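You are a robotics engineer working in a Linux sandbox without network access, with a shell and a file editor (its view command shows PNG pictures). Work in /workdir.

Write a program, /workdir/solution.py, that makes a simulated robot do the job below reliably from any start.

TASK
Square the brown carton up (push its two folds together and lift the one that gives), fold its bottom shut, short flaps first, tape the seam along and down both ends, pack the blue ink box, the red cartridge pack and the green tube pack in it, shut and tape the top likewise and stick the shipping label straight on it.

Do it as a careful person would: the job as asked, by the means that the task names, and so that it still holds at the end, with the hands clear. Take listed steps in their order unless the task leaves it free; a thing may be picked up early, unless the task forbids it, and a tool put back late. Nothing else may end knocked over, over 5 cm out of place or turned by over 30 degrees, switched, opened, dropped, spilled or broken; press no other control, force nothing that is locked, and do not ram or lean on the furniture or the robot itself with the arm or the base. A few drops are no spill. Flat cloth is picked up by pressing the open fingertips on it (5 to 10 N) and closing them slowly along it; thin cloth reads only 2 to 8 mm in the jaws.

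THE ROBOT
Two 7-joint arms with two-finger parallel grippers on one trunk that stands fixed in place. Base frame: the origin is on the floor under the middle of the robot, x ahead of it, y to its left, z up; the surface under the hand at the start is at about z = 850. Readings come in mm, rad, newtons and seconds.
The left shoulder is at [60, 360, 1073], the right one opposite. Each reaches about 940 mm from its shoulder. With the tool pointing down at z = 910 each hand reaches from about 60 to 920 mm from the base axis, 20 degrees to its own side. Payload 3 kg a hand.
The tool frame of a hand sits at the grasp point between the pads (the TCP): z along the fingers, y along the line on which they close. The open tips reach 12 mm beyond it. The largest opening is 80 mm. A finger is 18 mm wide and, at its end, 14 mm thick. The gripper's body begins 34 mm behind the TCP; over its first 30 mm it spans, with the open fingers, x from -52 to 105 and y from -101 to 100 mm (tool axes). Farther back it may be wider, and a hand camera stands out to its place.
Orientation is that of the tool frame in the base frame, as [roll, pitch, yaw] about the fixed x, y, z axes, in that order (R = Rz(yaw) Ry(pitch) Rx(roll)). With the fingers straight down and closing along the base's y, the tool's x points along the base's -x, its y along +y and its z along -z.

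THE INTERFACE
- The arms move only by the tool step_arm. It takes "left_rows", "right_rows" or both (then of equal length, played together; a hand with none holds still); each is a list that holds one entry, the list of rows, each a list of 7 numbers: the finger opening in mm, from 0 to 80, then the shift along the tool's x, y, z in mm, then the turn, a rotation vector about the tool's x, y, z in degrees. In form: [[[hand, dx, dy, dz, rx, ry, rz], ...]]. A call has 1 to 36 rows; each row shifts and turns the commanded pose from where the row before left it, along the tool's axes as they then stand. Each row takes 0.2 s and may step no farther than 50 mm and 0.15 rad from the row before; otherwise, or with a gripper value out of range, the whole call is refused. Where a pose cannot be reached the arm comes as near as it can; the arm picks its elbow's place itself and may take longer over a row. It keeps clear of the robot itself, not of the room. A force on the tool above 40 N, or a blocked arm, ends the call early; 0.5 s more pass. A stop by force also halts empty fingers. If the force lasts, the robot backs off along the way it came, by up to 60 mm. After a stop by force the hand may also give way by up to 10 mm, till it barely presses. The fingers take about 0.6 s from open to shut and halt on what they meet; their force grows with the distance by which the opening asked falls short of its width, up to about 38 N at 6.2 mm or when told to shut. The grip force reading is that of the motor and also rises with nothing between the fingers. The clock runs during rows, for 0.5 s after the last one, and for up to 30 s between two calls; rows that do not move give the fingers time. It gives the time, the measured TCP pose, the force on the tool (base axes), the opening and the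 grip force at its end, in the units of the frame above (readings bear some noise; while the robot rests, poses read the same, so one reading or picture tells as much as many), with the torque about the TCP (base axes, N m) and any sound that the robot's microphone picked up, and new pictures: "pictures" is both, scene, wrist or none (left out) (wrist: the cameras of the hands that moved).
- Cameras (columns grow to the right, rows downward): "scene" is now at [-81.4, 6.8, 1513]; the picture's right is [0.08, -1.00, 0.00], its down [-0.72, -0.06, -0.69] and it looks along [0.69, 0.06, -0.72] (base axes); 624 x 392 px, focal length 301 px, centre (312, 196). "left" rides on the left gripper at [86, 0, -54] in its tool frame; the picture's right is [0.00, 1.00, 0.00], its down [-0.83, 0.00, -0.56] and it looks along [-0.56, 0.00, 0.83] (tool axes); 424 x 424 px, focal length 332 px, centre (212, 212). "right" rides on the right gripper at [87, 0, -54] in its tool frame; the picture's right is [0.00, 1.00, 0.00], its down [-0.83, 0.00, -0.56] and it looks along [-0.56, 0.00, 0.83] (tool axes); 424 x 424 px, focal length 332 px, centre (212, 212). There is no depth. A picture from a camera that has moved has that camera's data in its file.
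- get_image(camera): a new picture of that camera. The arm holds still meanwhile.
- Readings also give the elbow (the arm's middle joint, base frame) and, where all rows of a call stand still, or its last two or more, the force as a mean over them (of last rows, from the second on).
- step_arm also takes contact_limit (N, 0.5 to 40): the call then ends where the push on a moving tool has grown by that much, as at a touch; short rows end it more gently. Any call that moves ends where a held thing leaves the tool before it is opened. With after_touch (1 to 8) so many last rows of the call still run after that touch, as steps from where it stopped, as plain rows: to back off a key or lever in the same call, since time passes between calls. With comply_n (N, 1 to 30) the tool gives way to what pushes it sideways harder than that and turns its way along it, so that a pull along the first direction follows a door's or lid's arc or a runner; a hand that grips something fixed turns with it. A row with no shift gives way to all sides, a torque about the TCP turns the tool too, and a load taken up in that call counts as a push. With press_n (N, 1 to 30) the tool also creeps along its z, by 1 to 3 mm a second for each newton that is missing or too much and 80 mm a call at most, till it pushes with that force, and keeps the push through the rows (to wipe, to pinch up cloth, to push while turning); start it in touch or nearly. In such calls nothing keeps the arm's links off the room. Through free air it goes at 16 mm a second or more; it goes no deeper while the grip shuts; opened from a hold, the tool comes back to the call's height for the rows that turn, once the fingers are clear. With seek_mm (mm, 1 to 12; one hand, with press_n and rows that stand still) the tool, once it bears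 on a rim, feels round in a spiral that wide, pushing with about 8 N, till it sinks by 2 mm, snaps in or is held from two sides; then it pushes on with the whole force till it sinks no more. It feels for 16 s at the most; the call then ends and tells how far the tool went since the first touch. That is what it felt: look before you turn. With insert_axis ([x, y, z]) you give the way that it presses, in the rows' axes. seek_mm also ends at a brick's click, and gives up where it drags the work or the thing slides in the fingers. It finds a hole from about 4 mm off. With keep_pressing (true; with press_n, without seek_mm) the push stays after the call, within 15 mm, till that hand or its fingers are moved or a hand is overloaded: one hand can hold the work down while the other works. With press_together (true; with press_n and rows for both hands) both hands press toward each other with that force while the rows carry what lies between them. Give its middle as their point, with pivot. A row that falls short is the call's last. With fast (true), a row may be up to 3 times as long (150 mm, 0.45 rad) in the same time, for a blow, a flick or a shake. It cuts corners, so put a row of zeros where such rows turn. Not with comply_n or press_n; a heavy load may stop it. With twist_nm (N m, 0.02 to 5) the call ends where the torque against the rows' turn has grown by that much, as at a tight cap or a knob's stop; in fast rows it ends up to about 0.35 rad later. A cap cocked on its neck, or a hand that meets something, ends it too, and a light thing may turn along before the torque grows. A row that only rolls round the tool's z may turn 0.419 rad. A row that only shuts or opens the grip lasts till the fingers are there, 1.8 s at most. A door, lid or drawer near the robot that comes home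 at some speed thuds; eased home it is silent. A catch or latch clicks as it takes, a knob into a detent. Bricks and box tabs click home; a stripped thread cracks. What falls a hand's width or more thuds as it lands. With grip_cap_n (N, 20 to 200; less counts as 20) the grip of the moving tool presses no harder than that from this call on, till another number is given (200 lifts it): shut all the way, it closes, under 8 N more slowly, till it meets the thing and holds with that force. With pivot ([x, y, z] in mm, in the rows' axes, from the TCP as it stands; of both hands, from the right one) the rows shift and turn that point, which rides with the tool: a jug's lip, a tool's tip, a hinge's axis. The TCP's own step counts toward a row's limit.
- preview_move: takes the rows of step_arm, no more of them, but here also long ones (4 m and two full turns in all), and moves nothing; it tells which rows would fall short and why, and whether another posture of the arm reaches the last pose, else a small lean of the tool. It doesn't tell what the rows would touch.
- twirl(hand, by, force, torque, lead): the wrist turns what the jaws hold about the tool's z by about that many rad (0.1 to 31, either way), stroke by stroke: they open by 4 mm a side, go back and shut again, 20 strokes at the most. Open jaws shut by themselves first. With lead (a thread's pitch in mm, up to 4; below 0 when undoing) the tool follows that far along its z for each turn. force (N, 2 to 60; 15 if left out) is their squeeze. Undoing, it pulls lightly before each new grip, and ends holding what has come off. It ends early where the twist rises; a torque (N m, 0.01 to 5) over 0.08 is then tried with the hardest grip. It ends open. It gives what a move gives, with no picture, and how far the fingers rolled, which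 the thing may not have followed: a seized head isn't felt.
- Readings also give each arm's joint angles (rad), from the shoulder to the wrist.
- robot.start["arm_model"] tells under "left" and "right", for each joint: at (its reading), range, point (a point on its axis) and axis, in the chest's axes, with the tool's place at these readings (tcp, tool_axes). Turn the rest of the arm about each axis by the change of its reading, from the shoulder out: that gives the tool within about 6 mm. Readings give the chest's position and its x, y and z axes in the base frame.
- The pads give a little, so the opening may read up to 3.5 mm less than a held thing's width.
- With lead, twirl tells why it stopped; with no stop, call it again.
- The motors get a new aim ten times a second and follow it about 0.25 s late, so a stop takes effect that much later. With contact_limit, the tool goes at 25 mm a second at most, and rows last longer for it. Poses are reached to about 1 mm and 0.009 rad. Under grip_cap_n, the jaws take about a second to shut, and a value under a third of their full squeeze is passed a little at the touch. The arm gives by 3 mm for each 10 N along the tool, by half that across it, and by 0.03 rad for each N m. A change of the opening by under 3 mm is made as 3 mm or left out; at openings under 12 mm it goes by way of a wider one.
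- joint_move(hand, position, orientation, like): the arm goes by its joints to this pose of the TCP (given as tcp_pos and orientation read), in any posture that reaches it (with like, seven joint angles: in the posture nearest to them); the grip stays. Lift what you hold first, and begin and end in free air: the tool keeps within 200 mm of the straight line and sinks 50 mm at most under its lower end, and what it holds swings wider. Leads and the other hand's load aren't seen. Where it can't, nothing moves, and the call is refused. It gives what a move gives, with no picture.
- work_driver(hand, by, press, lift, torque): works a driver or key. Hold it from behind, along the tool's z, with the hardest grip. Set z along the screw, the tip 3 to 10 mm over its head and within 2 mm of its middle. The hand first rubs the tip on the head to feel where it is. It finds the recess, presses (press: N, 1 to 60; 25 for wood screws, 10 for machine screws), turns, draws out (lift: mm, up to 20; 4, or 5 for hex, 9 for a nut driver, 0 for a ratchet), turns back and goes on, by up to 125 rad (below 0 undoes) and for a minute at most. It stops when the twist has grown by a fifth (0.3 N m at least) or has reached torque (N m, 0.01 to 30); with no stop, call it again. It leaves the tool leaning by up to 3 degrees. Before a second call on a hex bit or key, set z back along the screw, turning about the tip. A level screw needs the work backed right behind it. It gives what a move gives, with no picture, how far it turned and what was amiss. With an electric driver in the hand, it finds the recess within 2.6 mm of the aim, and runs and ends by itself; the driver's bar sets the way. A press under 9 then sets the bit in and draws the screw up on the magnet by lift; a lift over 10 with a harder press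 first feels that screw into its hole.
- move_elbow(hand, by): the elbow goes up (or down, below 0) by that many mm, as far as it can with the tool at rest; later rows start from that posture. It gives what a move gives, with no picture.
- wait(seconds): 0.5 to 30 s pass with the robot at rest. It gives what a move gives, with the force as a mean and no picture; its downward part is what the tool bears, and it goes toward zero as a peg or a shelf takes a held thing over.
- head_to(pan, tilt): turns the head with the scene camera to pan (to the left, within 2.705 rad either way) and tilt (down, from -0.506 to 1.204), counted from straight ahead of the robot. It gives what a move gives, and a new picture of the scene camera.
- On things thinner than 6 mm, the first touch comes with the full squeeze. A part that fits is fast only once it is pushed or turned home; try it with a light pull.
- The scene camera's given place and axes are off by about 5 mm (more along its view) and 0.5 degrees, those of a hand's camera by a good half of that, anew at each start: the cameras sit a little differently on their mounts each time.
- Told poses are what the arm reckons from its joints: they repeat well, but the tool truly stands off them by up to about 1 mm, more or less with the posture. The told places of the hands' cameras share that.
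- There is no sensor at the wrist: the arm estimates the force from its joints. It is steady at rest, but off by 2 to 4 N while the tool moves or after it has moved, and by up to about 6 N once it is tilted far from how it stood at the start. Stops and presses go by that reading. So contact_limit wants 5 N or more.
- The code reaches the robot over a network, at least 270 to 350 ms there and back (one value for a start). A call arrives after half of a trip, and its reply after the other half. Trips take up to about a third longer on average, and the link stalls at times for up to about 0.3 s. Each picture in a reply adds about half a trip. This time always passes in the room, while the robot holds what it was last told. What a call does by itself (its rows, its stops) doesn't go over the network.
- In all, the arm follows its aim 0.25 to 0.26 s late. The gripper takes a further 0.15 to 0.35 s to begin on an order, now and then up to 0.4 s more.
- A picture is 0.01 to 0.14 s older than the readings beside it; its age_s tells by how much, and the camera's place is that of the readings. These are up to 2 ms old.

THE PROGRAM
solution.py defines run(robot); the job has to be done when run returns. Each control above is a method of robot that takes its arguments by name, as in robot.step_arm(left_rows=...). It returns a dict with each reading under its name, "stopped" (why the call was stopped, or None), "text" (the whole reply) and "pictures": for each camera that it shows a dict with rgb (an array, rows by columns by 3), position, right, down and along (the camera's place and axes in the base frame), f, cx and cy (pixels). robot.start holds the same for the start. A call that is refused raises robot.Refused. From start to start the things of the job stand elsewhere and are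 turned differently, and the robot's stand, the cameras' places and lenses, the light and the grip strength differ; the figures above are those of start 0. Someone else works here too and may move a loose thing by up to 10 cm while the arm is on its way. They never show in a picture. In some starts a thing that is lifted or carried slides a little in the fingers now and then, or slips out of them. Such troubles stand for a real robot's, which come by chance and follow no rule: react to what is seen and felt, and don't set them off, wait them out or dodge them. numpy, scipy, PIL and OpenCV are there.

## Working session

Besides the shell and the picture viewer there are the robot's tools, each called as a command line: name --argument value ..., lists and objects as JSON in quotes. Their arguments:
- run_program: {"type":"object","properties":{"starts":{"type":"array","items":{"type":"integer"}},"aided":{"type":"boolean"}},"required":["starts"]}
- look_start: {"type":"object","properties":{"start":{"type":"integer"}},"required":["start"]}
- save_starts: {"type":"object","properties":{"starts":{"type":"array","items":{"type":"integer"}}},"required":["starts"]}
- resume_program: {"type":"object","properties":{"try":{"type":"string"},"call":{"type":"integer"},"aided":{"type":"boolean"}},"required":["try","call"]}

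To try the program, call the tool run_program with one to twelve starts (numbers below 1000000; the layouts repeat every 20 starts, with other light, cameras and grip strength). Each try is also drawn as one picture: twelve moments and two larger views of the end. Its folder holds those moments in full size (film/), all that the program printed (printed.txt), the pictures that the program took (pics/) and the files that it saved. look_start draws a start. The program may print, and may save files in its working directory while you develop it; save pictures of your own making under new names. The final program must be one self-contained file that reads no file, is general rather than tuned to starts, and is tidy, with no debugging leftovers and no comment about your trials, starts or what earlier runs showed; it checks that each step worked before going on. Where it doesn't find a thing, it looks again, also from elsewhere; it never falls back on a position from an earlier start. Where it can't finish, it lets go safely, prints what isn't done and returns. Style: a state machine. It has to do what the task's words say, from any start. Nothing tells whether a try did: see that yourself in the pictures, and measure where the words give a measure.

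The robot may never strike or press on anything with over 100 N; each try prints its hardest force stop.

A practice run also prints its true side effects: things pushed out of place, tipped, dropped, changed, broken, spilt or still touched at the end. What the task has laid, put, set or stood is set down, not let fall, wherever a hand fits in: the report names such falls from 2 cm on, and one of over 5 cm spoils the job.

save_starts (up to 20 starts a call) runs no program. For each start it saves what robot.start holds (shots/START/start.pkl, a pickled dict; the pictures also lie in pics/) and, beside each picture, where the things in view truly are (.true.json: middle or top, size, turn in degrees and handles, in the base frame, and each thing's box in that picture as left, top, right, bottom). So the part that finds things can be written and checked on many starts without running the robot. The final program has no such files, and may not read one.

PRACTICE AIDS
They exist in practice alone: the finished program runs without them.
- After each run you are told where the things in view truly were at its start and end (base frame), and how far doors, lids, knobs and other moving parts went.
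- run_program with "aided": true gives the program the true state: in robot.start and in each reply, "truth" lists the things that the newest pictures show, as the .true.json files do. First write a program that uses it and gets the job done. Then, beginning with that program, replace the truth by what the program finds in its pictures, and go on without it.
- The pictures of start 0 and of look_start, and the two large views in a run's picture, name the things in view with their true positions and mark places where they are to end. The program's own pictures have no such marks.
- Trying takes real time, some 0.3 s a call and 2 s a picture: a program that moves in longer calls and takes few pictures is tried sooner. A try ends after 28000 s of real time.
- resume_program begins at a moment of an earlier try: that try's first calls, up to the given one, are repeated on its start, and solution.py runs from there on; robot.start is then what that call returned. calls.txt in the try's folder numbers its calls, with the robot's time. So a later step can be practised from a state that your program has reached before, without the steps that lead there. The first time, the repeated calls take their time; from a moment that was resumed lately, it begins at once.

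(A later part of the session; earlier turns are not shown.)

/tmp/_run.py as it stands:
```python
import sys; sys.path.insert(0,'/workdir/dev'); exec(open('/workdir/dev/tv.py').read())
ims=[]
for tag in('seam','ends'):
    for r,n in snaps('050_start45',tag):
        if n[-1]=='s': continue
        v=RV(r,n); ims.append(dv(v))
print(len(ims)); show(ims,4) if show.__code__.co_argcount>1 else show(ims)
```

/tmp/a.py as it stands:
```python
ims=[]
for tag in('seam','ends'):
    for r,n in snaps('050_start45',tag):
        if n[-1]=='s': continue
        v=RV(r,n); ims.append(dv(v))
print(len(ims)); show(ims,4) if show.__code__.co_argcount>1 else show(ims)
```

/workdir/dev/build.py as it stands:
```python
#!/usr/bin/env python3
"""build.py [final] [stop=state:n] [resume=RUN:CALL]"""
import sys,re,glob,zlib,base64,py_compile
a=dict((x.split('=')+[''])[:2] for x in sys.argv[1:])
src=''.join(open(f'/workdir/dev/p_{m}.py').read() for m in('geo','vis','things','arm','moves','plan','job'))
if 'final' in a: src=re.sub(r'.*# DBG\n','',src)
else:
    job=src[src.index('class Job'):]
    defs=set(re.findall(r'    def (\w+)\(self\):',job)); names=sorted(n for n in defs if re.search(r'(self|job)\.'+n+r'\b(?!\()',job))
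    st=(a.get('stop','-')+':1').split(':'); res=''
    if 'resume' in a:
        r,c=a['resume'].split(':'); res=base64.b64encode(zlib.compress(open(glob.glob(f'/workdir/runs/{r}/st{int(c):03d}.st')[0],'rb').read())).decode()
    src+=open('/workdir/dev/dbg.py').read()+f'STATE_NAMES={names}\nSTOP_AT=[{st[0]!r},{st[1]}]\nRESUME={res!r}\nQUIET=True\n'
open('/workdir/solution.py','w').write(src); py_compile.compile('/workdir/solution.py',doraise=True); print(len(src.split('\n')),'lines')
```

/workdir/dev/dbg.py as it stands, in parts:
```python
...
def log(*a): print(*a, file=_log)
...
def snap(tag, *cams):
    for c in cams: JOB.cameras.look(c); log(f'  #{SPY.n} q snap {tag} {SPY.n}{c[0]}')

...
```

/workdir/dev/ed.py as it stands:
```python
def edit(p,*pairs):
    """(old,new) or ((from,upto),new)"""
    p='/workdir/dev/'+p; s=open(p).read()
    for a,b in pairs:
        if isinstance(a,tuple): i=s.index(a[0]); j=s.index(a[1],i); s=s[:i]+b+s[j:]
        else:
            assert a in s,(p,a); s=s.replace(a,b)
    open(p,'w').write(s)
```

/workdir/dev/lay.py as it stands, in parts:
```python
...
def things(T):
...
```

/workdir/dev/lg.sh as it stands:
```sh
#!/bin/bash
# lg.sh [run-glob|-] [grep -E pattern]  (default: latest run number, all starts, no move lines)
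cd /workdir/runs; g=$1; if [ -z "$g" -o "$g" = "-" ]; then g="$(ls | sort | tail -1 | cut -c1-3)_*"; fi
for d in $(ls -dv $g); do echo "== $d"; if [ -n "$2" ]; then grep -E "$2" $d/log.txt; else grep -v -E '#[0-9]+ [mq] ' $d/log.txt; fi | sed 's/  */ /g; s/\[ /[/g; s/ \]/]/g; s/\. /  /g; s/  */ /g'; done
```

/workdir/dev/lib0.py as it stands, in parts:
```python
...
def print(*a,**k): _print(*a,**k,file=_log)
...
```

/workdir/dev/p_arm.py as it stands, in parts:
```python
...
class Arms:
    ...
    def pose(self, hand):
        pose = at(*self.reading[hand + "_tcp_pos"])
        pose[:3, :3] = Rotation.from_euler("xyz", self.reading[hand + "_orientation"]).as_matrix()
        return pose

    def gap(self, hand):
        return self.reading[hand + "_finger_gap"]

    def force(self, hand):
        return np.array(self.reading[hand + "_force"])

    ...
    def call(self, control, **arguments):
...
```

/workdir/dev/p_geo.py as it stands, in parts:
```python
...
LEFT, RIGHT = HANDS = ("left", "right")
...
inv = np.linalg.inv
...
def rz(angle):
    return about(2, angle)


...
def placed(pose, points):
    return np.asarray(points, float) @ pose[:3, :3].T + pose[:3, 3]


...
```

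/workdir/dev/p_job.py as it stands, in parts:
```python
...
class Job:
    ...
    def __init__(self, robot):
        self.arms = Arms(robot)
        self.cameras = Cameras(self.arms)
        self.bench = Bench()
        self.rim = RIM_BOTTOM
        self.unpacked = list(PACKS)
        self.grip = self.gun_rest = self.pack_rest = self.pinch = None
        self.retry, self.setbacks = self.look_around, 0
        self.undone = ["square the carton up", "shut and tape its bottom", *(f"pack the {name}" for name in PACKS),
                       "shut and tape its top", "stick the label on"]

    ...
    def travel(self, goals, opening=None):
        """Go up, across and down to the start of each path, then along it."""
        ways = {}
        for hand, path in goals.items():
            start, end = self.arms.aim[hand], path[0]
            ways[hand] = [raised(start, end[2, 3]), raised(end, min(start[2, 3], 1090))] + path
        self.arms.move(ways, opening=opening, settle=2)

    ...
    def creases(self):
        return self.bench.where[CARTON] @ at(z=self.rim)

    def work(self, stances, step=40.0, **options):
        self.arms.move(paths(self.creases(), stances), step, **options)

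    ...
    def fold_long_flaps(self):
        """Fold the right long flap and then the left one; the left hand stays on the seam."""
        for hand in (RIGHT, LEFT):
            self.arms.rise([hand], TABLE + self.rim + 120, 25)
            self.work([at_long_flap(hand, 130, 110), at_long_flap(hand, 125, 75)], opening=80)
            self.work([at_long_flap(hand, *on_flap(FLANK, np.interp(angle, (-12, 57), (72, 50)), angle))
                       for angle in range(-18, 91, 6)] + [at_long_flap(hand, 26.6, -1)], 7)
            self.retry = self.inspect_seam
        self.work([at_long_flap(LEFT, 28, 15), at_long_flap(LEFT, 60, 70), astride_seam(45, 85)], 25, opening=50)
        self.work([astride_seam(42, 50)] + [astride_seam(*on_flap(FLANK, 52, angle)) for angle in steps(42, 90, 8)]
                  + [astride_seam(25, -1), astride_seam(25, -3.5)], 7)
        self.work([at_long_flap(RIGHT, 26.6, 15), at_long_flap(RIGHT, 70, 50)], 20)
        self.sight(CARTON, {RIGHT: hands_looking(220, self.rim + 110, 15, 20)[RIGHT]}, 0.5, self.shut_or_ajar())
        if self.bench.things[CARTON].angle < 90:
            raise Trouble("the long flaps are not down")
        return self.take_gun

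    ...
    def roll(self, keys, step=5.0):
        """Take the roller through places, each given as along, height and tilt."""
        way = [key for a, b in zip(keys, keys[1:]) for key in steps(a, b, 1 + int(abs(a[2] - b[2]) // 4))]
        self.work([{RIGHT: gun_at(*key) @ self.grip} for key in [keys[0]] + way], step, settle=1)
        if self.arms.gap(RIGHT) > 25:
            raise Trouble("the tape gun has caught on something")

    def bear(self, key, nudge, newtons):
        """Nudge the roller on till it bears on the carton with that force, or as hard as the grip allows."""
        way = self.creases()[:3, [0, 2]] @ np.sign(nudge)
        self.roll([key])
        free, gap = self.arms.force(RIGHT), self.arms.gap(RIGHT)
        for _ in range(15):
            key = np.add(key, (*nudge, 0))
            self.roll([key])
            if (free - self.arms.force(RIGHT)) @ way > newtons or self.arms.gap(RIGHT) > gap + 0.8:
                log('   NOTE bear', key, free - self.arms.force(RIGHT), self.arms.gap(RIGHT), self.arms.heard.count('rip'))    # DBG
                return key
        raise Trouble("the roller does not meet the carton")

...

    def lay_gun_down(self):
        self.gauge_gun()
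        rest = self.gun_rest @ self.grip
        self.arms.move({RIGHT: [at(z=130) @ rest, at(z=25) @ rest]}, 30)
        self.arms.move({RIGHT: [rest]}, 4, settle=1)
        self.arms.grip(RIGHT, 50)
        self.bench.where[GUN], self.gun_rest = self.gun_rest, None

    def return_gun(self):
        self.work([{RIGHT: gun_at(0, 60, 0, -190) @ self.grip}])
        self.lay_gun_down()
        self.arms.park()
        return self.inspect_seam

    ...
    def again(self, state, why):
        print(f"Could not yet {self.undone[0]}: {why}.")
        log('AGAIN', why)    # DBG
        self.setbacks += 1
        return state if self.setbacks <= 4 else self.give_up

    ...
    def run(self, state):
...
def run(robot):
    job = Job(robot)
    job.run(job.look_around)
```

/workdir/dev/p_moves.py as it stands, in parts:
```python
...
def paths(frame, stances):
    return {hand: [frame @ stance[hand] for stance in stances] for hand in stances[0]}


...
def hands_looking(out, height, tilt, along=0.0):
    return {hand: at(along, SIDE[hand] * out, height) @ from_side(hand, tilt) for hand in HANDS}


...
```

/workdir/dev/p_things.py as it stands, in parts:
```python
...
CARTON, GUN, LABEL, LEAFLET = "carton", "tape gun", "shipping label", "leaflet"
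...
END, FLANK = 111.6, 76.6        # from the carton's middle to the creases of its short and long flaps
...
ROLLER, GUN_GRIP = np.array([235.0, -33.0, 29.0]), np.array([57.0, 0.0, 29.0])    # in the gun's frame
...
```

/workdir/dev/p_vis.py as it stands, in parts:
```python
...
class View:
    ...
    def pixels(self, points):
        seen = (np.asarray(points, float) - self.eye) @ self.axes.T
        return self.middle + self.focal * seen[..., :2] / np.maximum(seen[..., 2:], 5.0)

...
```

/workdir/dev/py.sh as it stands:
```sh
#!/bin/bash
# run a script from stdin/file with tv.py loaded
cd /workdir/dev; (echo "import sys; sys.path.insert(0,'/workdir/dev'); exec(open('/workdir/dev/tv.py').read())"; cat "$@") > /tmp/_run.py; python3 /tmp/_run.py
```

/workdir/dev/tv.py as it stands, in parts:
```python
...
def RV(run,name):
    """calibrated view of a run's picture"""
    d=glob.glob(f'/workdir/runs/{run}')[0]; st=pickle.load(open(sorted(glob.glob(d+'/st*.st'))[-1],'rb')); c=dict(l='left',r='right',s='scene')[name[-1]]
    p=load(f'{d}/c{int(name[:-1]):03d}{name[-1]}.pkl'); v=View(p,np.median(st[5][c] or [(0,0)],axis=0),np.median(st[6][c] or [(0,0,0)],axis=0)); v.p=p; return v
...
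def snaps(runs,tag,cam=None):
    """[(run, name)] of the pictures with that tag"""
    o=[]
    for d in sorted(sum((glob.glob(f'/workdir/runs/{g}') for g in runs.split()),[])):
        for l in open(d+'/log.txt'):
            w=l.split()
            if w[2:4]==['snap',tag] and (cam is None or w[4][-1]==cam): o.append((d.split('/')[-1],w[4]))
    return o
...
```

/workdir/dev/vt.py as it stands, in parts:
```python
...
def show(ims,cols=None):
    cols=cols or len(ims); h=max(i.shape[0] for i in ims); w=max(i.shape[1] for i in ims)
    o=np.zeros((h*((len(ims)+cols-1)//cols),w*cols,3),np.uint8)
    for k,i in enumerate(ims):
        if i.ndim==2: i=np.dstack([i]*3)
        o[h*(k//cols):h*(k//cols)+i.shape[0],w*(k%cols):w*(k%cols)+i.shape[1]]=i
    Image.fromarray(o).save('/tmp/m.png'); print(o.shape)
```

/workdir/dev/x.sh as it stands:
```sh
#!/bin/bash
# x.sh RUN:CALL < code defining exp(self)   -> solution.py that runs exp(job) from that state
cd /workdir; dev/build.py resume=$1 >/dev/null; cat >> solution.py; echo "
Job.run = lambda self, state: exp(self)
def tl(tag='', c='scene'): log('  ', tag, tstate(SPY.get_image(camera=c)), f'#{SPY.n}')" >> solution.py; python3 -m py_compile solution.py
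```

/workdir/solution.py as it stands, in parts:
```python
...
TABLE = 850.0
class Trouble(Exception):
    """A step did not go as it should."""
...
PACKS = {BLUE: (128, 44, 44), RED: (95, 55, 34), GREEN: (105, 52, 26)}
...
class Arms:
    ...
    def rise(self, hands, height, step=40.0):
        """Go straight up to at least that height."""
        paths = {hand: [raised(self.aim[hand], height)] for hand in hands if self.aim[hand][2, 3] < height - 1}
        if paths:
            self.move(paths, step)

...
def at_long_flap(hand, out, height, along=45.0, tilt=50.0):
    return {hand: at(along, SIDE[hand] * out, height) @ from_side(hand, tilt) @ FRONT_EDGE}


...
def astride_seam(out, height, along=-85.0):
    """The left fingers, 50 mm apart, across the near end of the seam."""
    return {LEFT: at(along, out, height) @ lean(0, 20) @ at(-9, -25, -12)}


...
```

View /tmp/m.png

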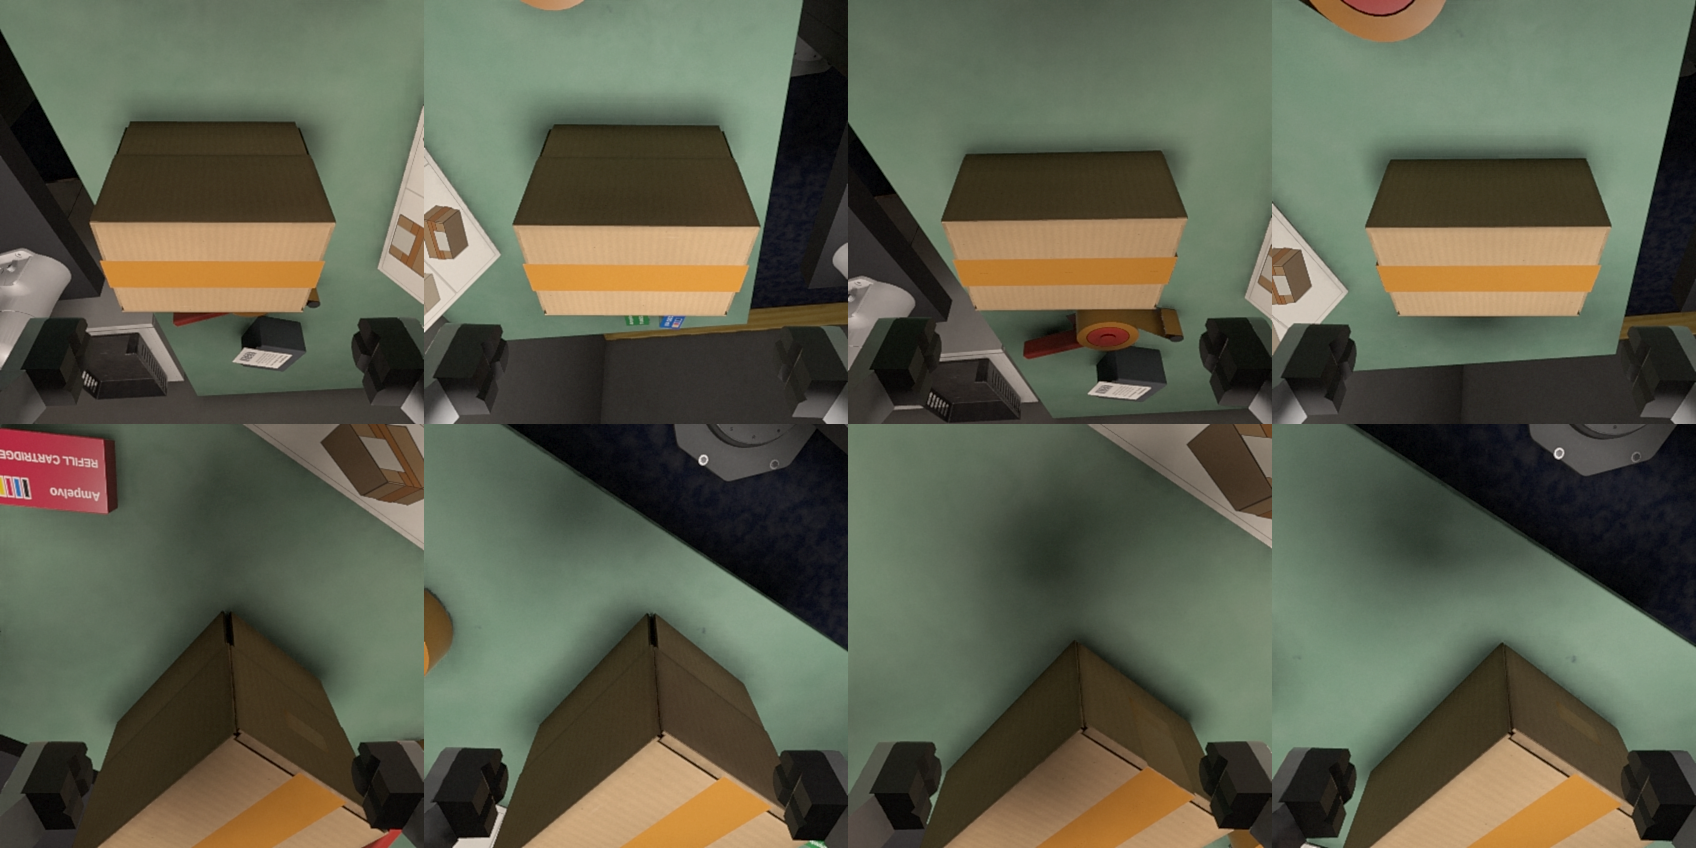

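```bash
cd /workdir && cat > dev/ends.py <<'E'
def unwrap(v,sgn,sc=2):
    P=v.p['where'][CARTON]; rim=v.p['rim']
    ys=np.arange(-80,80,1/sc); ss=np.arange(-30,110,1/sc)
    Y,S=np.meshgrid(ys,ss); X=np.where(S<0,END+1.6+S,END+1.6)*sgn; Z=np.where(S<0,rim+1.6,rim+1.6-S)
    px=v.pixels(placed(P,np.dstack([X,Y,Z]))).astype(np.float32)
    im=cv2.remap(v.p['rgb'].astype(np.float32),px[...,0],px[...,1],cv2.INTER_LINEAR)
    w=S>=0; im[w]*=130/np.median(im[w][:,0]); return im.clip(0,255).astype(np.uint8)
def ends(runs,cols=4,sc=2):
    ims=[]
    for r,n in snaps(runs,'ends'):
        if n[-1]=='s': continue
        im=np.ascontiguousarray(unwrap(RV(r,n),1 if n[-1]=='l' else -1,sc)); cv2.putText(im,r.split('start')[1]+' '+('far' if n[-1]=='l' else 'near'),(2,14),0,.45,(0,0,0),1); ims.append(im)
    show(ims,cols)
E
echo "exec(open('/workdir/dev/ends.py').read())" >> dev/tv.py; echo "ends('050_start45')" > /tmp/a.py; dev/py.sh /tmp/a.py; dev/lg.sh 050_start45 ' T | m r|NOTE|^[A-Z]' | sed -n '/^TAPE/,/^RETURN/p' | head -75 | cut -c1-120
```

```text
(280, 1280, 3)
TAPE #69 t180
 #70 m r[776.8 -68.9 1138.9] F[1.8 -0.2 -2.6] g21.8
 #71 m r[769.9 -68.6 1138.5] F[3.5 -0.9 -2.9] g21.8
 #72 m r[767.9 -68.6 1138.1] F[3.6 -0.6 -2.9] g21.8
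 #73 m r[765.8 -67.3 1138.9] F[4.3 -0.9 -2.7] g21.8
 #74 m r[763.8 -67.4 1138.5] F[4.2 -0.8 -2.6] g21.8
 #75 m r[762.4 -67.3 1138.7] F[4.2 -0.8 -2.8] g21.8
 #76 m r[759.8 -66.7 1139.] F[5.5 -0.9 -3.2] g21.8
 #77 m r[758.4 -66.9 1138.5] F[6.5 -1.5 -3.2] g22.1
 #78 T heard: rip
 #78 m r[756.7 -66.8 1138.5] F[7.9 -1.6 -2.5] g22.1
 #79 m r[755.1 -66.5 1139.1] F[8.3 -1.6 -2.6] g22.1
 #80 m r[753.1 -66.5 1138.5] F[8 -1.6 -2.3] g22.4
 #81 m r[751.5 -66.2 1138.8] F[8.3 -1.9 -2.4] g22.7
 NOTE bear [113 -50 20] [-4.8 1 -0.5] 22.7 1
 #82 m r[720.8 -60.3 1228.4] F[1.8 -1 -4.1] g22.1
 #83 m r[702.5 -57.6 1229.9] F[2.7 -0.5 -2.8] g22.1
 #84 m r[702.3 -57.8 1228.3] F[2.4 -0.4 -2.3] g22.1
 #85 m r[703.3 -57.8 1226.4] F[1.7 -0.3 -2.2] g22.1
 #86 m r[702.9 -57.7 1223.8] F[1.6 0 -1.8] g22.1
 #87 m r[702.9 -57.6 1222.3] F[1.8 0 -1.7] g22.1
 #88 m r[702.5 -57.6 1220.] F[1.5 -0.3 -1.7] g22.1
 #89 m r[703.4 -57.7 1218.1] F[1.2 0.2 -1.2] g22.1
 #90 m r[703.1 -57.5 1217.] F[1.6 0.4 0.5] g22.1
 #91 T heard: snap, rip
 #91 m r[702.8 -57.4 1216.2] F[2.2 0.2 5.4] g21.8
 NOTE bear [100 10 8] [0.5 -0.7 -8.2] 21.8 2
 #92 T heard: rip, rip, rip
 #92 m r[605.8 -42.5 1219.1] F[4.7 -0.2 3.9] g21.8
 #96 T heard: rip, rip, rip
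 #96 m r[451.1 -18.5 1219.7] F[3.3 -0.4 4.9] g22.1
 #97 T heard: rip, rip, rip
 #97 m r[304.8 3.7 1176.1] F[2.9 0.6 -2.3] g21.8
 #98 m r[297.6 5 1171.2] F[3.1 0.1 -2.1] g21.8
 #99 m r[296.9 5.1 1155.] F[1.9 0.6 -1.] g21.8
 #100 m r[299 4.9 1155.3] F[1 0.5 -1.6] g21.8
 #101 m r[301 4.3 1154.4] F[0.4 0.7 -1.7] g21.8
 #102 m r[302.8 4.1 1154.9] F[0.3 0.1 -2.4] g21.8
 #103 m r[305 4 1154.6] F[-0.4 0 -2.5] g21.8
 #104 m r[306.5 3.5 1154.9] F[-2.6 0.7 -2.9] g21.8
 #105 m r[308.2 3.6 1154.1] F[-3.9 0.2 -2.4] g22.1
 NOTE bear [-122 -12 -52] [5.8 0.4 1.4] 22.1 11
 #106 m r[308.6 3.2 1116.9] F[-1.3 0.5 -2.5] g22.1
 NOTE heard rip snap, rip rip, rip, rip rip, rip, rip rip, rip, rip
 #107 m r[323.3 0.3 1128.7] F[-3.1 0.3 -5.1] g22.1
 #108 m r[328.6 0.3 1132.6] F[-2.3 -0.9 -5.1] g22.1
 #109 T heard: snap
 #109 m r[333.9 -0.5 1135.9] F[-2.5 -0.2 -4.9] g22.1
 NOTE cut -42 heard: snap [57.4 3.6 -0.3]
 #111 m r[311.6 2.7 1136.1] F[4.1 -0.6 -3.2] g22.1
 #112 m r[386.4 -8.7 1272.1] F[0.5 0.6 -3.8] g21.8
RETURN_GUN #112 t270
TAPE #247 t569
 #248 m r[784.6 -76.5 1063.2] F[1.3 -1 -2.9] g21.8
 #249 m r[778.1 -75.5 1063.3] F[2.6 -0.9 -3.6] g21.8
 #250 m r[775.7 -75.6 1063.1] F[2.9 -0.8 -3.7] g21.8
 #251 m r[773.7 -75.5 1062.9] F[2.5 -0.6 -3.6] g21.8
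 #252 m r[771.7 -74.4 1063.2] F[2.6 -0.7 -3.6] g21.8
 #253 m r[770 -74.4 1062.8] F[2.7 -0.4 -3.] g21.8
 #254 m r[768.4 -73.7 1063.] F[3.7 -0.7 -3.1] g21.8
 #255 m r[767 -74 1063.3] F[5.5 -0.2 -3.] g22.1
 #256 T heard: rip, snap, rip
 #256 m r[765 -74.2 1062.7] F[6.1 0.2 -2.5] g22.1
 #257 m r[763 -74 1063.1] F[6.8 0.3 -3.1] g22.1
 #258 m r[760.8 -73.5 1062.9] F[6.8 0.3 -3.6] g22.4
 #259 m r[759.2 -73.3 1062.7] F[7.2 0.2 -2.9] g22.7
 NOTE bear [113 -50 20] [-4.6 -1.1 -0.7] 22.7 2
 #260 T heard: snap, rip
 #260 m r[728.6 -66 1152.5] F[1.9 -0.9 -3.5] g22.1
 #261 m r[711.1 -63.5 1154.7] F[2.3 -1.2 -3.1] g22.1
 #262 m r[711.1 -63.4 1152.9] F[1.9 -0.8 -2.8] g22.1
 #263 m r[711 -63.6 1150.2] F[1.7 -0.5 -1.8] g22.1
 #264 m r[711.1 -63.4 1148.6] F[1.5 -0.6 -1.7] g22.1
 #265 m r[711.2 -63.4 1146.9] F[1 -0.6 -1.8] g22.1
 #266 m r[711 -63.4 1144.3] F[0.8 -0.6 -0.3] g22.1
```

View /tmp/m.png

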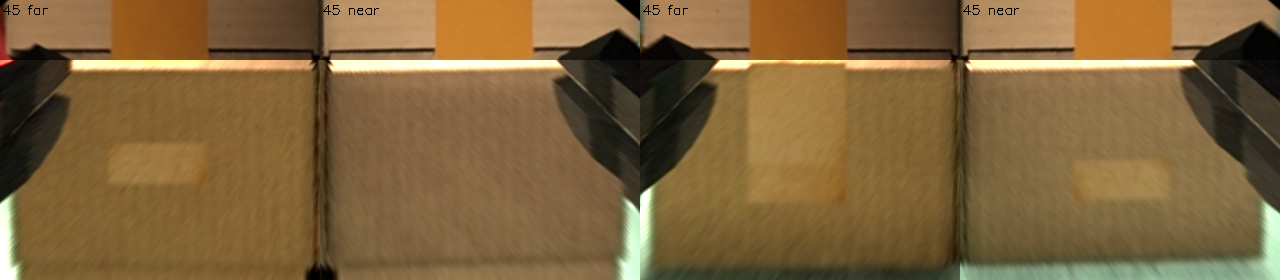

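```bash
cd /workdir; for r in 050_start56 045_start3 041_start3 049_*; do dev/lg.sh $r ' T | m r|NOTE|^[A-Z]' | sed -n '1p;/^TAPE/,/^RETURN/p' | grep -B1 -A1 -E 'heard|==' | grep -v '^--' | head -24 | cut -c1-120; done
```

```text
== 050_start56
TAPE #68 t186
 #75 m r[686 -76.5 1138.5] F[8.1 -3.1 -7.3] g22.0
 #76 T heard: rip
 #76 m r[684.5 -76 1139.] F[9.7 -3.4 -7.5] g22.0
 NOTE bear [119 -50 20] [-5.4 1.5 1.2] 22.0 1
 #78 T heard: rip
 #78 m r[648.1 -62.1 1228.2] F[4.7 -1.6 -7.6] g22.0
 #86 m r[631.7 -55.6 1216.6] F[4.3 -0.3 -6.1] g22.0
 #87 T heard: rip
 #87 m r[631.4 -55.9 1215.5] F[4.7 -0.3 -1.4] g22.0
 NOTE bear [100 10 8] [1.5 0.3 -6.3] 22.0 3
 #88 T heard: rip, rip, rip
 #88 m r[539.4 -22 1217.6] F[7.1 -1.6 -0.3] g22.0
 #92 T heard: rip, rip, rip
 #92 m r[391.2 32.2 1219.] F[5.8 -1.1 3.6] g22.0
 #93 T heard: rip, rip, rip
 #93 m r[253 83.8 1177.5] F[4.3 -1.8 -4.7] g22.0
 #101 m r[256.3 82.4 1156.3] F[0.7 0.2 -7.4] g22.0
 #102 T heard: rip
 #102 m r[257.5 81.7 1156.7] F[0 0 -7.3] g22.0
 #104 T right hand out of reach, approached as far as the arm can: row 6 (row 6: joint 5 at its end (1 is at the shoulde
 #104 T heard: rip
 #104 m r[260.6 80.8 1137.7] F[0.8 0 -5.9] g22.0
== 045_start3
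TAPE #187 t500
 #195 m r[767.1 -62.7 1085.5] F[3.2 -0.9 -8.] g21.9
 #196 T heard: rip, rip, rip
 #196 m r[653.4 -49.5 1156.7] F[1.7 -0.1 -1.7] g21.9
 #197 T heard: rip, rip
 #197 m r[606.2 -44.1 1156.8] F[2.6 -0.5 -4.6] g21.9
 #200 T heard: rip, rip, rip
 #200 m r[444.3 -25.9 1156.5] F[3.8 0.4 -1.1] g21.9
 #201 T heard: rip, rip, rip, rip
 #201 m r[307.7 -9.6 1108.4] F[-1.6 0.8 -5.4] g21.9
 #202 T heard: rip
 #202 m r[309.2 -9.7 1062.1] F[-0.8 1.7 -7.8] g21.9
 #203 T heard: rip, snap
 #203 m r[312.5 -10.4 1080.9] F[2.7 0.5 -7.] g21.9
== 041_start3
TAPE #58 t161
 #66 m r[761.5 -81.3 1156.6] F[3 -0.3 -6.1] g21.9
 #67 T heard: rip, rip, rip, rip
 #67 m r[648 -62.3 1230.4] F[3.5 0 0.2] g21.9
 #68 T heard: rip, rip
 #68 m r[601.3 -53.2 1230.4] F[4.3 -0.2 -0.2] g21.9
 #71 T heard: rip, rip, rip
 #71 m r[441.2 -26.7 1229.7] F[3.1 -0.1 1.6] g21.9
 #72 T heard: rip, rip, rip
 #72 m r[305.7 -3.6 1179.8] F[0.6 1.8 -6.8] g21.9
 #73 m r[308.3 -3.7 1133.8] F[1 1.3 -3.8] g21.9
 #74 T heard: snap
 #74 m r[310.1 -4.2 1152.8] F[2.7 -0.8 -7.8] g21.9
== 049_start42
```

```bash
cd /workdir && ls start0/pics shots/3/pics; python3 - <<'E'
from PIL import Image
import glob
print(glob.glob('/workdir/runs/00[2-6]*/*.png')[:40])
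E
```

```text
shots/3/pics:
000_left.json
000_left.png
000_left.true.json
000_right.json
000_right.png
000_right.true.json
000_scene.json
000_scene.png
000_scene.true.json

start0/pics:
000_left.json
000_left.png
000_right.json
000_right.png
000_scene.json
000_scene.png
['/workdir/runs/004_start3/a15.png', '/workdir/runs/004_start3/b50.png', '/workdir/runs/004_start3/a3.png', '/workdir/runs/004_start3/a70.png', '/workdir/runs/004_start3/a60.png', '/workdir/runs/004_start3/a20.png', '/workdir/runs/004_start3/a6.png', '/workdir/runs/004_start3/a10.png', '/workdir/runs/004_start3/a50.png', '/workdir/runs/004_start3/a40.png', '/workdir/runs/004_start3/r70.png', '/workdir/runs/004_start3/b30.png', '/workdir/runs/004_start3/b60.png', '/workdir/runs/004_start3/a30.png', '/workdir/runs/004_start3/film.png', '/workdir/runs/004_start3/b40.png', '/workdir/runs/006_start3/film.png', '/workdir/runs/005_start3/a1_20.png', '/workdir/runs/005_start3/a0_8.png', '/workdir/runs/005_start3/end.png', '/workdir/runs/005_start3/a4_70.png', '/workdir/runs/005_start3/a3_50.png', '/workdir/runs/005_start3/a12_70.png', '/workdir/runs/005_start3/a9_100.png', '/workdir/runs/005_start3/a6_110.png', '/workdir/runs/005_start3/a7_125.png', '/workdir/runs/005_start3/a8_110.png', '/workdir/runs/005_start3/a10_90.png', '/workdir/runs/005_start3/a5_90.png', '/workdir/runs/005_start3/a2_35.png', '/workdir/runs/005_start3/a15_35.png', '/workdir/runs/005_start3/a11_80.png', '/workdir/runs/005_start3/a13_60.png', '/workdir/runs/005_start3/a14_50.png', '/workdir/runs/005_start3/film.png', '/workdir/runs/002_start3/leaf2.png', '/workdir/runs/002_start3/leaf1.png', '/workdir/runs/002_start3/lab1.png', '/workdir/runs/002_start3/gun0.png', '/workdir/runs/002_start3/leaf0.png']
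```

```bash
cd /workdir && grep -E '#(9[345]|5[3-6]) m' runs/050_start45/log.txt; dev/x.sh 050_start45:69 <<'E'
def exp(self):
    def go(key, step=5.):
        self.arms.heard=''; self.roll([key], step); self.arms.call('wait', seconds=0.5)
        c=placed(inv(self.creases())@self.arms.pose(RIGHT)@inv(self.grip), ROLLER)
        log('X', key, c[[0,2]], (self.arms.force(RIGHT)@self.creases()[:3,:3])[[0,2]], self.arms.gap(RIGHT), self.arms.heard.replace('heard: ',' '))
    self.roll([(142, 35, 12), (140, -46, 20)], 25)
    for x in (130,127,125,124,123,122,121,120,119,118,117): go((x,-46,20))
    for h in range(-42,0,4): go((117,h,20))
    for k in ((118,2,19),(118,6,18),(117,10,17),(115,14,16),(112,18,14),(108,18,12),(104,18,10)): go(k)
    for h in (16,15,14.5,14,13.5,13,12.5,12): go((104,h,8))
    for x in range(99,20,-5): go((x,12,8))
    self.roll([(20,100,8)],20); log(self.arms.heard)
    self.return_gun()
    self.travel(paths(self.bench.where[CARTON] @ rz(-50), [hands_looking(200, self.rim + 90, -5)])); snap('ends', LEFT, RIGHT)
E
```

```text
  #53 m l[ 600.2   -8.7 1048.3] F[-1.1 -0.8  5.4] g79.8
  #54 m l[ 474.4    4.3 1130.5] F[ 0.6  1.9 -1.3] g49.8
  #55 m l[ 470.9  -16.5 1048. ] F[-3.4  2.  12.5] g49.8
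  #56 m r[ 580.8 -110.1 1093.5] F[1.5 1.1 0. ] g79.5
  #93 m l[ 471.   -15.8 1070.3] F[-0.4  0.2 -1.7] g49.8
  #94 m l[ 547.    33.9 1060.8] F[-1.1  1.2 -2. ] g49.8
  #95 m l[ 547.5   33.8 1048.1] F[0.4 2.6 7.1] g79.8
```

resume_program --try "050_start45" --call 69 --aided true

```text
start 45: the program ran to its end; ended at 352 s after 120 calls; force stops 0; side effects: none; picture: runs/051_start45/film.png
truly, at the start (base frame, mm): brown carton middle [561.0, 35.0, 852.0], turned -77.0 degrees; blue ink box middle [512.0, 299.0, 872.0], turned 72.0 degrees; brown carton inside top [515.0, 24.0, 928.0], turned -77.0 degrees; red cartridge pack middle [706.0, 225.0, 867.0], turned 116.0 degrees; green tube pack middle [599.0, 319.0, 863.0], turned -93.0 degrees; shipping label middle [588.0, -520.0, 925.0], turned -116.0 degrees; brown carton back wall middle [595.0, -112.0, 861.0], turned to 178.0 degrees (shut 90.0, open 0.0); brown carton back bottom flap middle [506.0, -132.0, 861.0], turned to 0.0 degrees (shut 90.0, open 0.0); brown carton back top flap middle [684.0, -91.0, 861.0], turned to 0.0 degrees (shut 90.0, open 0.0); red tape gun middle [547.0, -330.0, 879.0], turned 17.0 degrees; brown carton front bottom flap middle [472.0, 14.0, 852.0], turned to 0.0 degrees (shut 90.0, open 0.0); brown carton left wall middle [553.0, 69.0, 858.0], turned to 2.0 degrees (shut 90.0, open 0.0); brown carton left bottom flap middle [468.0, 49.0, 858.0], turned to 0.0 degrees (shut 90.0, open 0.0); brown carton front top flap middle [650.0, 55.0, 852.0], turned to 0.0 degrees (shut 90.0, open 0.0); brown carton left top flap middle [639.0, 88.0, 858.0], turned to 0.0 degrees (shut 90.0, open 0.0); carton leaflet middle [919.0, -92.0, 983.0], turned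 -89.0 degrees
truly, at the end (base frame, mm): brown carton middle [559.0, 48.0, 979.0], turned 171.0 degrees; blue ink box middle [512.0, 299.0, 872.0], turned 72.0 degrees; brown carton inside top [547.0, -28.0, 1026.0], turned 171.0 degrees; red cartridge pack middle [706.0, 225.0, 867.0], turned 116.0 degrees; green tube pack middle [599.0, 319.0, 863.0], turned -93.0 degrees; shipping label middle [588.0, -520.0, 925.0], turned -116.0 degrees; brown carton left bottom flap middle [620.0, -39.0, 1030.0], turned to 87.1 degrees (shut 90.0, open 0.0); brown carton right bottom flap middle [474.0, -16.0, 1030.0], turned to 87.1 degrees (shut 90.0, open 0.0); brown carton front bottom flap middle [554.0, 19.0, 1056.0], turned to 51.5 degrees (shut 90.0, open 0.0); brown carton back bottom flap middle [540.0, -74.0, 1056.0], turned to 51.6 degrees (shut 90.0, open 0.0); brown carton left wall middle [657.0, -45.0, 979.0], turned to 89.9 degrees (shut 90.0, open 0.0); brown carton right wall middle [436.0, -10.0, 979.0], turned to 89.9 degrees (shut 90.0, open 0.0); brown carton back wall middle [535.0, -104.0, 979.0], turned to 90.1 degrees (shut 90.0, open 0.0); brown carton left top flap middle [657.0, -45.0, 892.0], turned to 0.0 degrees (shut 90.0, open 0.0); brown carton right top flap middle [437.0, -10.0, 892.0], turned to -0.0 degrees (shut 90.0, open 0.0); brown carton back top flap middle [535.0, -103.0, 888.0], turned to 0.9 degrees (shut 90.0, open 0.0)
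truly, parts that move: brown carton back wall turns from 90 (shut) to 0 (open) degrees: 178 at the start, 53 to 178 on the way, 90.1 at the end; brown carton back bottom flap turns from 90 (shut) to 0 (open) degrees: 0 at the start, 0 to 90.3 on the way, 51.6 at the end; brown carton back top flap turns from 90 (shut) to 0 (open) degrees: 0 at the start, -0.3 to 1.4 on the way, 0.9 at the end; brown carton front bottom flap turns from 90 (shut) to 0 (open) degrees: 0 at the start, 0 to 90.3 on the way, 51.5 at the end; brown carton left wall turns from 90 (shut) to 0 (open) degrees: 2 at the start, 2 to 127 on the way, 89.9 at the end; brown carton left bottom flap turns from 90 (shut) to 0 (open) degrees: 0 at the start, 0 to 90 on the way, 87.1 at the end; brown carton front top flap turns from 90 (shut) to 0 (open) degrees: 0 at the start, -0.8 to 0.2 on the way, 0.2 at the end; brown carton left top flap turns from 90 (shut) to 0 (open) degrees: 0 at the start, 0 to 0 on the way, 0 at the end
```

```bash
cd /workdir && dev/lg.sh - '^X|^heard|Trace|Error|END'; echo "ends('051*')" > /tmp/a.py; dev/py.sh /tmp/a.py
```

```text
== 051_start45
X (130, -46, 20) [130.6 -45.5] [3.5 -2.6] 21.8 
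X (127, -46, 20) [127.4 -45.5] [3.6 -1.7] 21.8 
X (125, -46, 20) [125.1 -45.4] [3.8 -2.5] 21.8 
X (124, -46, 20) [124.6 -45.8] [3.5 -2.9] 21.8 
X (123, -46, 20) [124.3 -46.3] [4 -2.8] 22.1 
X (122, -46, 20) [124.2 -45.8] [4.9 -3.] 22.1 
X (121, -46, 20) [124.1 -46.7] [5.5 -2.6] 22.1 
X (120, -46, 20) [123.9 -46.4] [5.7 -3.3] 22.1 
X (119, -46, 20) [123.2 -47.3] [6.6 -2.1] 22.1 rip
X (118, -46, 20) [122.1 -47.] [7 -2.3] 22.1 
X (117, -46, 20) [121.2 -47.] [7 -2.4] 22.1 
X (117, -42, 20) [120.8 -43.4] [5.9 -3.4] 22.4 
X (117, -38, 20) [121 -39.] [5.5 -3.1] 22.4 
X (117, -34, 20) [120.6 -34.6] [6.1 -3.7] 22.4 rip
X (117, -30, 20) [120.6 -30.6] [5.9 -2.9] 22.4 
X (117, -26, 20) [120.5 -27.1] [6.3 -3.8] 22.4 
X (117, -22, 20) [120.6 -22.7] [5.1 -3.4] 22.4 
X (117, -18, 20) [120.6 -18.9] [5.6 -3.6] 22.4 
X (117, -14, 20) [120.3 -15.] [5.2 -4.4] 22.4 rip
X (117, -10, 20) [120.5 -10.8] [4.7 -3.8] 22.4 
X (117, -6, 20) [120.3 -6.8] [5 -4.] 22.4 
X (117, -2, 20) [120.6 -1.9] [4.4 -3.8] 22.4 
X (118, 2, 19) [118.5 3.6] [4 -2.2] 22.4 
X (118, 6, 18) [117.4 7.9] [1.7 -3.8] 22.1 
X (117, 10, 17) [117.2 11.3] [2.1 -3.5] 22.1 
X (115, 14, 16) [115 15.2] [1.8 -3.7] 22.1 
X (112, 18, 14) [112 19.5] [1.8 -3.9] 22.1 
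X (108, 18, 12) [107.3 19.4] [2.4 -3.8] 22.1 
X (104, 18, 10) [104.4 19.3] [2.4 -3.9] 22.1 
X (104, 16, 8) [104 16.8] [2.1 -3.] 22.1 
X (104, 15, 8) [103.9 16.2] [2 -2.7] 22.1 
X (104, 14.5, 8) [104.7 15.9] [1.1 -2.6] 22.1 
X (104, 14, 8) [104.5 15.] [1.3 -2.5] 22.1 
X (104, 13.5, 8) [104.3 14.3] [1.2 -2.4] 22.1 
X (104, 13, 8) [104.3 14.3] [1.1 -2.4] 22.1 
X (104, 12.5, 8) [104.4 13.9] [1.1 -2.5] 22.1 
X (104, 12, 8) [103.9 13.1] [1.1 -2.4] 22.1 
X (99, 12, 8) [99.6 13.5] [1.9 -4.3] 22.1 
X (94, 12, 8) [94.2 13.4] [2.8 -4.3] 22.1 
X (89, 12, 8) [89.2 13.2] [3 -4.4] 22.1 
X (84, 12, 8) [84.1 13.2] [2.8 -4.6] 22.1 
X (79, 12, 8) [79.6 13.4] [2.7 -4.3] 22.1 
X (74, 12, 8) [74.1 13.4] [2.3 -4.] 22.1 
X (69, 12, 8) [69.2 13.] [2.1 -3.7] 22.1 
X (64, 12, 8) [64.1 12.9] [2.2 -2.9] 21.8 
X (59, 12, 8) [58.5 13.3] [1.9 -3.2] 21.8 
X (54, 12, 8) [53.6 13.1] [2.2 -3.2] 21.8 
X (49, 12, 8) [48.8 13.2] [2.4 -3.6] 21.8 
X (44, 12, 8) [43.7 13.3] [2 -3.] 21.8 
X (39, 12, 8) [38.9 12.9] [2.3 -2.6] 21.8 
X (34, 12, 8) [33.5 13.2] [2.4 -3.5] 21.8 
X (29, 12, 8) [28.4 13.4] [2.1 -3.5] 21.8 
X (24, 12, 8) [24.1 13.2] [3 -3.2] 21.8 
heard: snap
END #189 t350
(280, 1280, 3)
```

```bash
cd /workdir && dev/x.sh 050_start45:69 <<'E'
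def exp(self):
    def go(key, step=5.):
        self.arms.heard=''; self.roll([key], step)
        c=placed(inv(self.creases())@self.arms.pose(RIGHT)@inv(self.grip), ROLLER)
        log('X', np.array(key), c[[0,2]]-key[:2], (self.arms.force(RIGHT)@self.creases()[:3,:3])[[0,2]], self.arms.gap(RIGHT), self.arms.heard.replace('heard: ',' '))
        return self.arms.heard
    self.roll([(142, 35, 12), (130, -40, 20)], 25)
    go((130,-40,20)); go((114,-48,20),12); go((126,-20,20)); go((114,-28,20),12); go((126,-2,20)); go((114,-10,20),12); go((126,0,20))
    self.roll([(126,0,20),(126,16,14),(112,22,10),(104,15,0)]); log(self.arms.heard)
    go((104,14,0))
    for h in np.arange(12,7,-.4):
        if go((104,h,0)): break
    go((82,h+1.5,0),3); go((60,h+1,0),3); go((38,h+.5,0),3); go((38,h-1,0)); go((38,h+4,0)); go((-7,h+4,0)); go((-7,h-1,0))
    go((-7,30,0));go((-7,45,0));go((-7,60,0));go((-7,80,0))
E
```

```text
(no output)
```

resume_program --try "050_start45" --call 69 --aided true

```text
start 45: the program ran to its end; ended at 227 s after 22 calls; force stops 0; side effects: ord carton back bottom is still touched; ord carton front bottom is still touched; ord gun is still touched; picture: runs/052_start45/film.png
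truly, at the start (base frame, mm): brown carton middle [561.0, 35.0, 852.0], turned -77.0 degrees; blue ink box middle [512.0, 299.0, 872.0], turned 72.0 degrees; brown carton inside top [515.0, 24.0, 928.0], turned -77.0 degrees; red cartridge pack middle [706.0, 225.0, 867.0], turned 116.0 degrees; green tube pack middle [599.0, 319.0, 863.0], turned -93.0 degrees; shipping label middle [588.0, -520.0, 925.0], turned -116.0 degrees; brown carton back wall middle [595.0, -112.0, 861.0], turned to 178.0 degrees (shut 90.0, open 0.0); brown carton back bottom flap middle [506.0, -132.0, 861.0], turned to 0.0 degrees (shut 90.0, open 0.0); brown carton back top flap middle [684.0, -91.0, 861.0], turned to 0.0 degrees (shut 90.0, open 0.0); red tape gun middle [547.0, -330.0, 879.0], turned 17.0 degrees; brown carton front bottom flap middle [472.0, 14.0, 852.0], turned to 0.0 degrees (shut 90.0, open 0.0); brown carton left wall middle [553.0, 69.0, 858.0], turned to 2.0 degrees (shut 90.0, open 0.0); brown carton left bottom flap middle [468.0, 49.0, 858.0], turned to 0.0 degrees (shut 90.0, open 0.0); brown carton front top flap middle [650.0, 55.0, 852.0], turned to 0.0 degrees (shut 90.0, open 0.0); brown carton left top flap middle [639.0, 88.0, 858.0], turned to 0.0 degrees (shut 90.0, open 0.0); carton leaflet middle [919.0, -92.0, 983.0], turned -89.0 degrees
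truly, at the end (base frame, mm): blue ink box middle [512.0, 299.0, 872.0], turned 72.0 degrees; brown carton inside top [547.0, -30.0, 1026.0], turned 171.0 degrees; green tube pack middle [599.0, 319.0, 863.0], turned -93.0 degrees; shipping label middle [588.0, -520.0, 925.0], turned -116.0 degrees; brown carton right bottom flap middle [474.0, -19.0, 1028.0], turned to 90.0 degrees (shut 90.0, open 0.0); red tape gun middle [591.0, -37.0, 1253.0], turned -96.0 degrees; brown carton right wall middle [436.0, -13.0, 979.0], turned to 90.1 degrees (shut 90.0, open 0.0); brown carton front bottom flap middle [553.0, 8.0, 1032.0], turned to 90.3 degrees (shut 90.0, open 0.0); brown carton back bottom flap middle [541.0, -68.0, 1032.0], turned to 90.3 degrees (shut 90.0, open 0.0); brown carton left bottom flap middle [620.0, -42.0, 1028.0], turned to 90.0 degrees (shut 90.0, open 0.0); brown carton right top flap middle [437.0, -13.0, 891.0], turned to -0.0 degrees (shut 90.0, open 0.0); brown carton left wall middle [658.0, -47.0, 979.0], turned to 90.1 degrees (shut 90.0, open 0.0)
truly, parts that move: brown carton back wall turns from 90 (shut) to 0 (open) degrees: 178 at the start, 89.9 to 178 on the way, 89.9 at the end; brown carton back bottom flap turns from 90 (shut) to 0 (open) degrees: 0 at the start, 0 to 90.3 on the way, 90.3 at the end; brown carton back top flap turns from 90 (shut) to 0 (open) degrees: 0 at the start, 0 to 0 on the way, 0 at the end; brown carton front bottom flap turns from 90 (shut) to 0 (open) degrees: 0 at the start, 0 to 90.3 on the way, 90.3 at the end; brown carton left wall turns from 90 (shut) to 0 (open) degrees: 2 at the start, 2 to 90.1 on the way, 90.1 at the end; brown carton left bottom flap turns from 90 (shut) to 0 (open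) degrees: 0 at the start, 0 to 90 on the way, 90 at the end; brown carton front top flap turns from 90 (shut) to 0 (open) degrees: 0 at the start, 0 to 0 on the way, 0 at the end; brown carton left top flap turns from 90 (shut) to 0 (open) degrees: 0 at the start, 0 to 0 on the way, 0 at the end
```

```bash
cd /workdir && dev/lg.sh - '^X|^heard|Trace|Error|END'
```

```text
== 052_start45
X [130 -40 20] [0.3 0.2] [1.9 -2.4] 21.8 
X [114 -48 20] [6.1 -1.2] [7.6 -2.2] 22.4 rip
X [126 -20 20] [-0.5 0.2] [0.9 -4.4] 22.1 
X [114 -28 20] [5.3 -1.6] [7 -2.2] 22.4 rip
X [126 -2 20] [0.5 0.5] [1.8 -4.8] 22.1 
X [114 -10 20] [4.8 -1.4] [7.8 -2.3] 22.4 rip
X [126 0 20] [0.5 0.8] [0.2 -3.9] 22.1 
X [104 14 0] [-0.4 1.1] [2 -3.1] 22.1 
X [104 12 0.] [-0.6 2.1] [2.6 1.6] 22.1 rip
X [82 13.5 0.] [0.2 0.9] [3.1 -2.9] 22.1 rip
X [60 13 0.] [0.8 1.1] [3.2 -0.1] 22.1 
X [38 12.5 0.] [0.7 1.5] [3.3 3.3] 21.8 rip
X [38 11 0.] [0.6 3.] [3.5 5.6] 21.8 
X [38 16 0.] [0.7 0.] [1.1 -4.3] 21.8 
X [-7 16 0.] [0.6 0.3] [2.2 -2.8] 21.8 
X [-7 11 0.] [0.7 3.2] [3.1 5.1] 21.8 rip
X [-7 30 0] [0.8 0.3] [2 -5.4] 21.8 
X [-7 45 0] [0.9 0.2] [1.4 -5.6] 21.8 
X [-7 60 0] [1.3 0.2] [0.9 -5.8] 21.8 
X [-7 80 0] [1.2 -0.1] [0.1 -4.9] 21.8 
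END #91 t227
```

```bash
cd /workdir
cat > /tmp/e.py <<'E'
import sys; sys.path.insert(0,'/workdir/dev')
from ed import edit
edit('p_job.py',(('    def bear(','    def lay_gun_down'),'''    def bear(self, key, nudge, count=7):
        """From a place just clear of the carton, press the roller on till the tape is heard to run."""
        self.roll([key])
        rips = self.arms.heard.count("rip")
        for _ in range(count):
            key = np.add(key, (*nudge, 0))
            self.roll([key])
            if self.arms.heard.count("rip") > rips:
                self.borne += f'{key[:2]}'    # DBG
                return key
        raise Trouble("the tape does not take hold")

    def tape(self):
        """Run the gun up the far end, along the seam and down the near end, and cut the tape off there."""
        self.borne = ''    # DBG
        self.roll([(142, 35, 12), (138, -38, 20)], 25)
        self.bear((130, -38, 20), (-3.5, -1.7))
        self.arms.heard = ""
        self.roll([(130, -36, 20)])
        self.bear((130, -8, 20), (-3.5, -1.7))
        self.roll([(129, -6, 20), (128, 16, 14), (112, 24, 10)])
        top = self.bear((98, 21, 8), (0, -1.5), 11)[1] - 1.5
        self.roll([(98, top, 8), (10, top, 5)])
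        self.arms.rise([LEFT], TABLE + self.rim + 40, 10)
        self.work([astride_seam(40, 50, -100), astride_seam(150, 60, -100), at_long_flap(LEFT, 100, 50, -10, 55),
                   at_long_flap(LEFT, 58, 15, -10, 55)], 25)
        self.work([at_long_flap(LEFT, 58, -4, -10, 55)], 3, opening=80)
        self.roll([(10, top, 5), (-40, top, -20), (-103, top - 2, -46), (-107, top + 8, -48), (-124, top + 8, -50), (-135, 4, -52)])
        self.bear((-135, -13, -52), (3, -1.2), 9)
        self.roll([(-134, -20, -52)])
        near, low, _ = self.bear((-134, -42, -52), (3, -1.2), 9)
        log('   NOTE heard', self.borne, self.arms.heard.count('rip'), self.arms.heard.count('snap'))    # DBG
        whole, self.arms.heard = "snap" not in self.arms.heard, ""
        for tilt in range(-46, -33, 2):
            self.roll([(near, low, tilt)] * 2)
            if "snap" in self.arms.heard:
                self.taped = whole
                break
        log('   NOTE cut', tilt, self.arms.heard)    # DBG
        self.roll([(-145, low, tilt)])
        self.roll([(-145, low, tilt), (-150, 60, -15)], 25)
        return self.return_gun

'''),
('''        if self.bench.things[CARTON].angle < 90:
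            return self.again(self.fold_long_flaps, "the seam is not taped")
''','''        taped, self.taped = self.taped, False
        if not taped or self.bench.things[CARTON].angle < 90:
            return self.again(self.fold_long_flaps, "the seam is not taped")
'''),
('''        self.unpacked = list(PACKS)
''','''        self.unpacked = list(PACKS)
        self.taped = False
'''))
E
python3 /tmp/e.py; cat > dev/b.sh <<'E'
#!/bin/bash
# dev build with N setbacks allowed
cd /workdir; n=$1; shift; dev/build.py "$@"; sed -i "s/self.setbacks <= [0-9]*/self.setbacks <= $n/" solution.py
E
chmod +x dev/b.sh; dev/b.sh 1
```

```text
1373 lines
```

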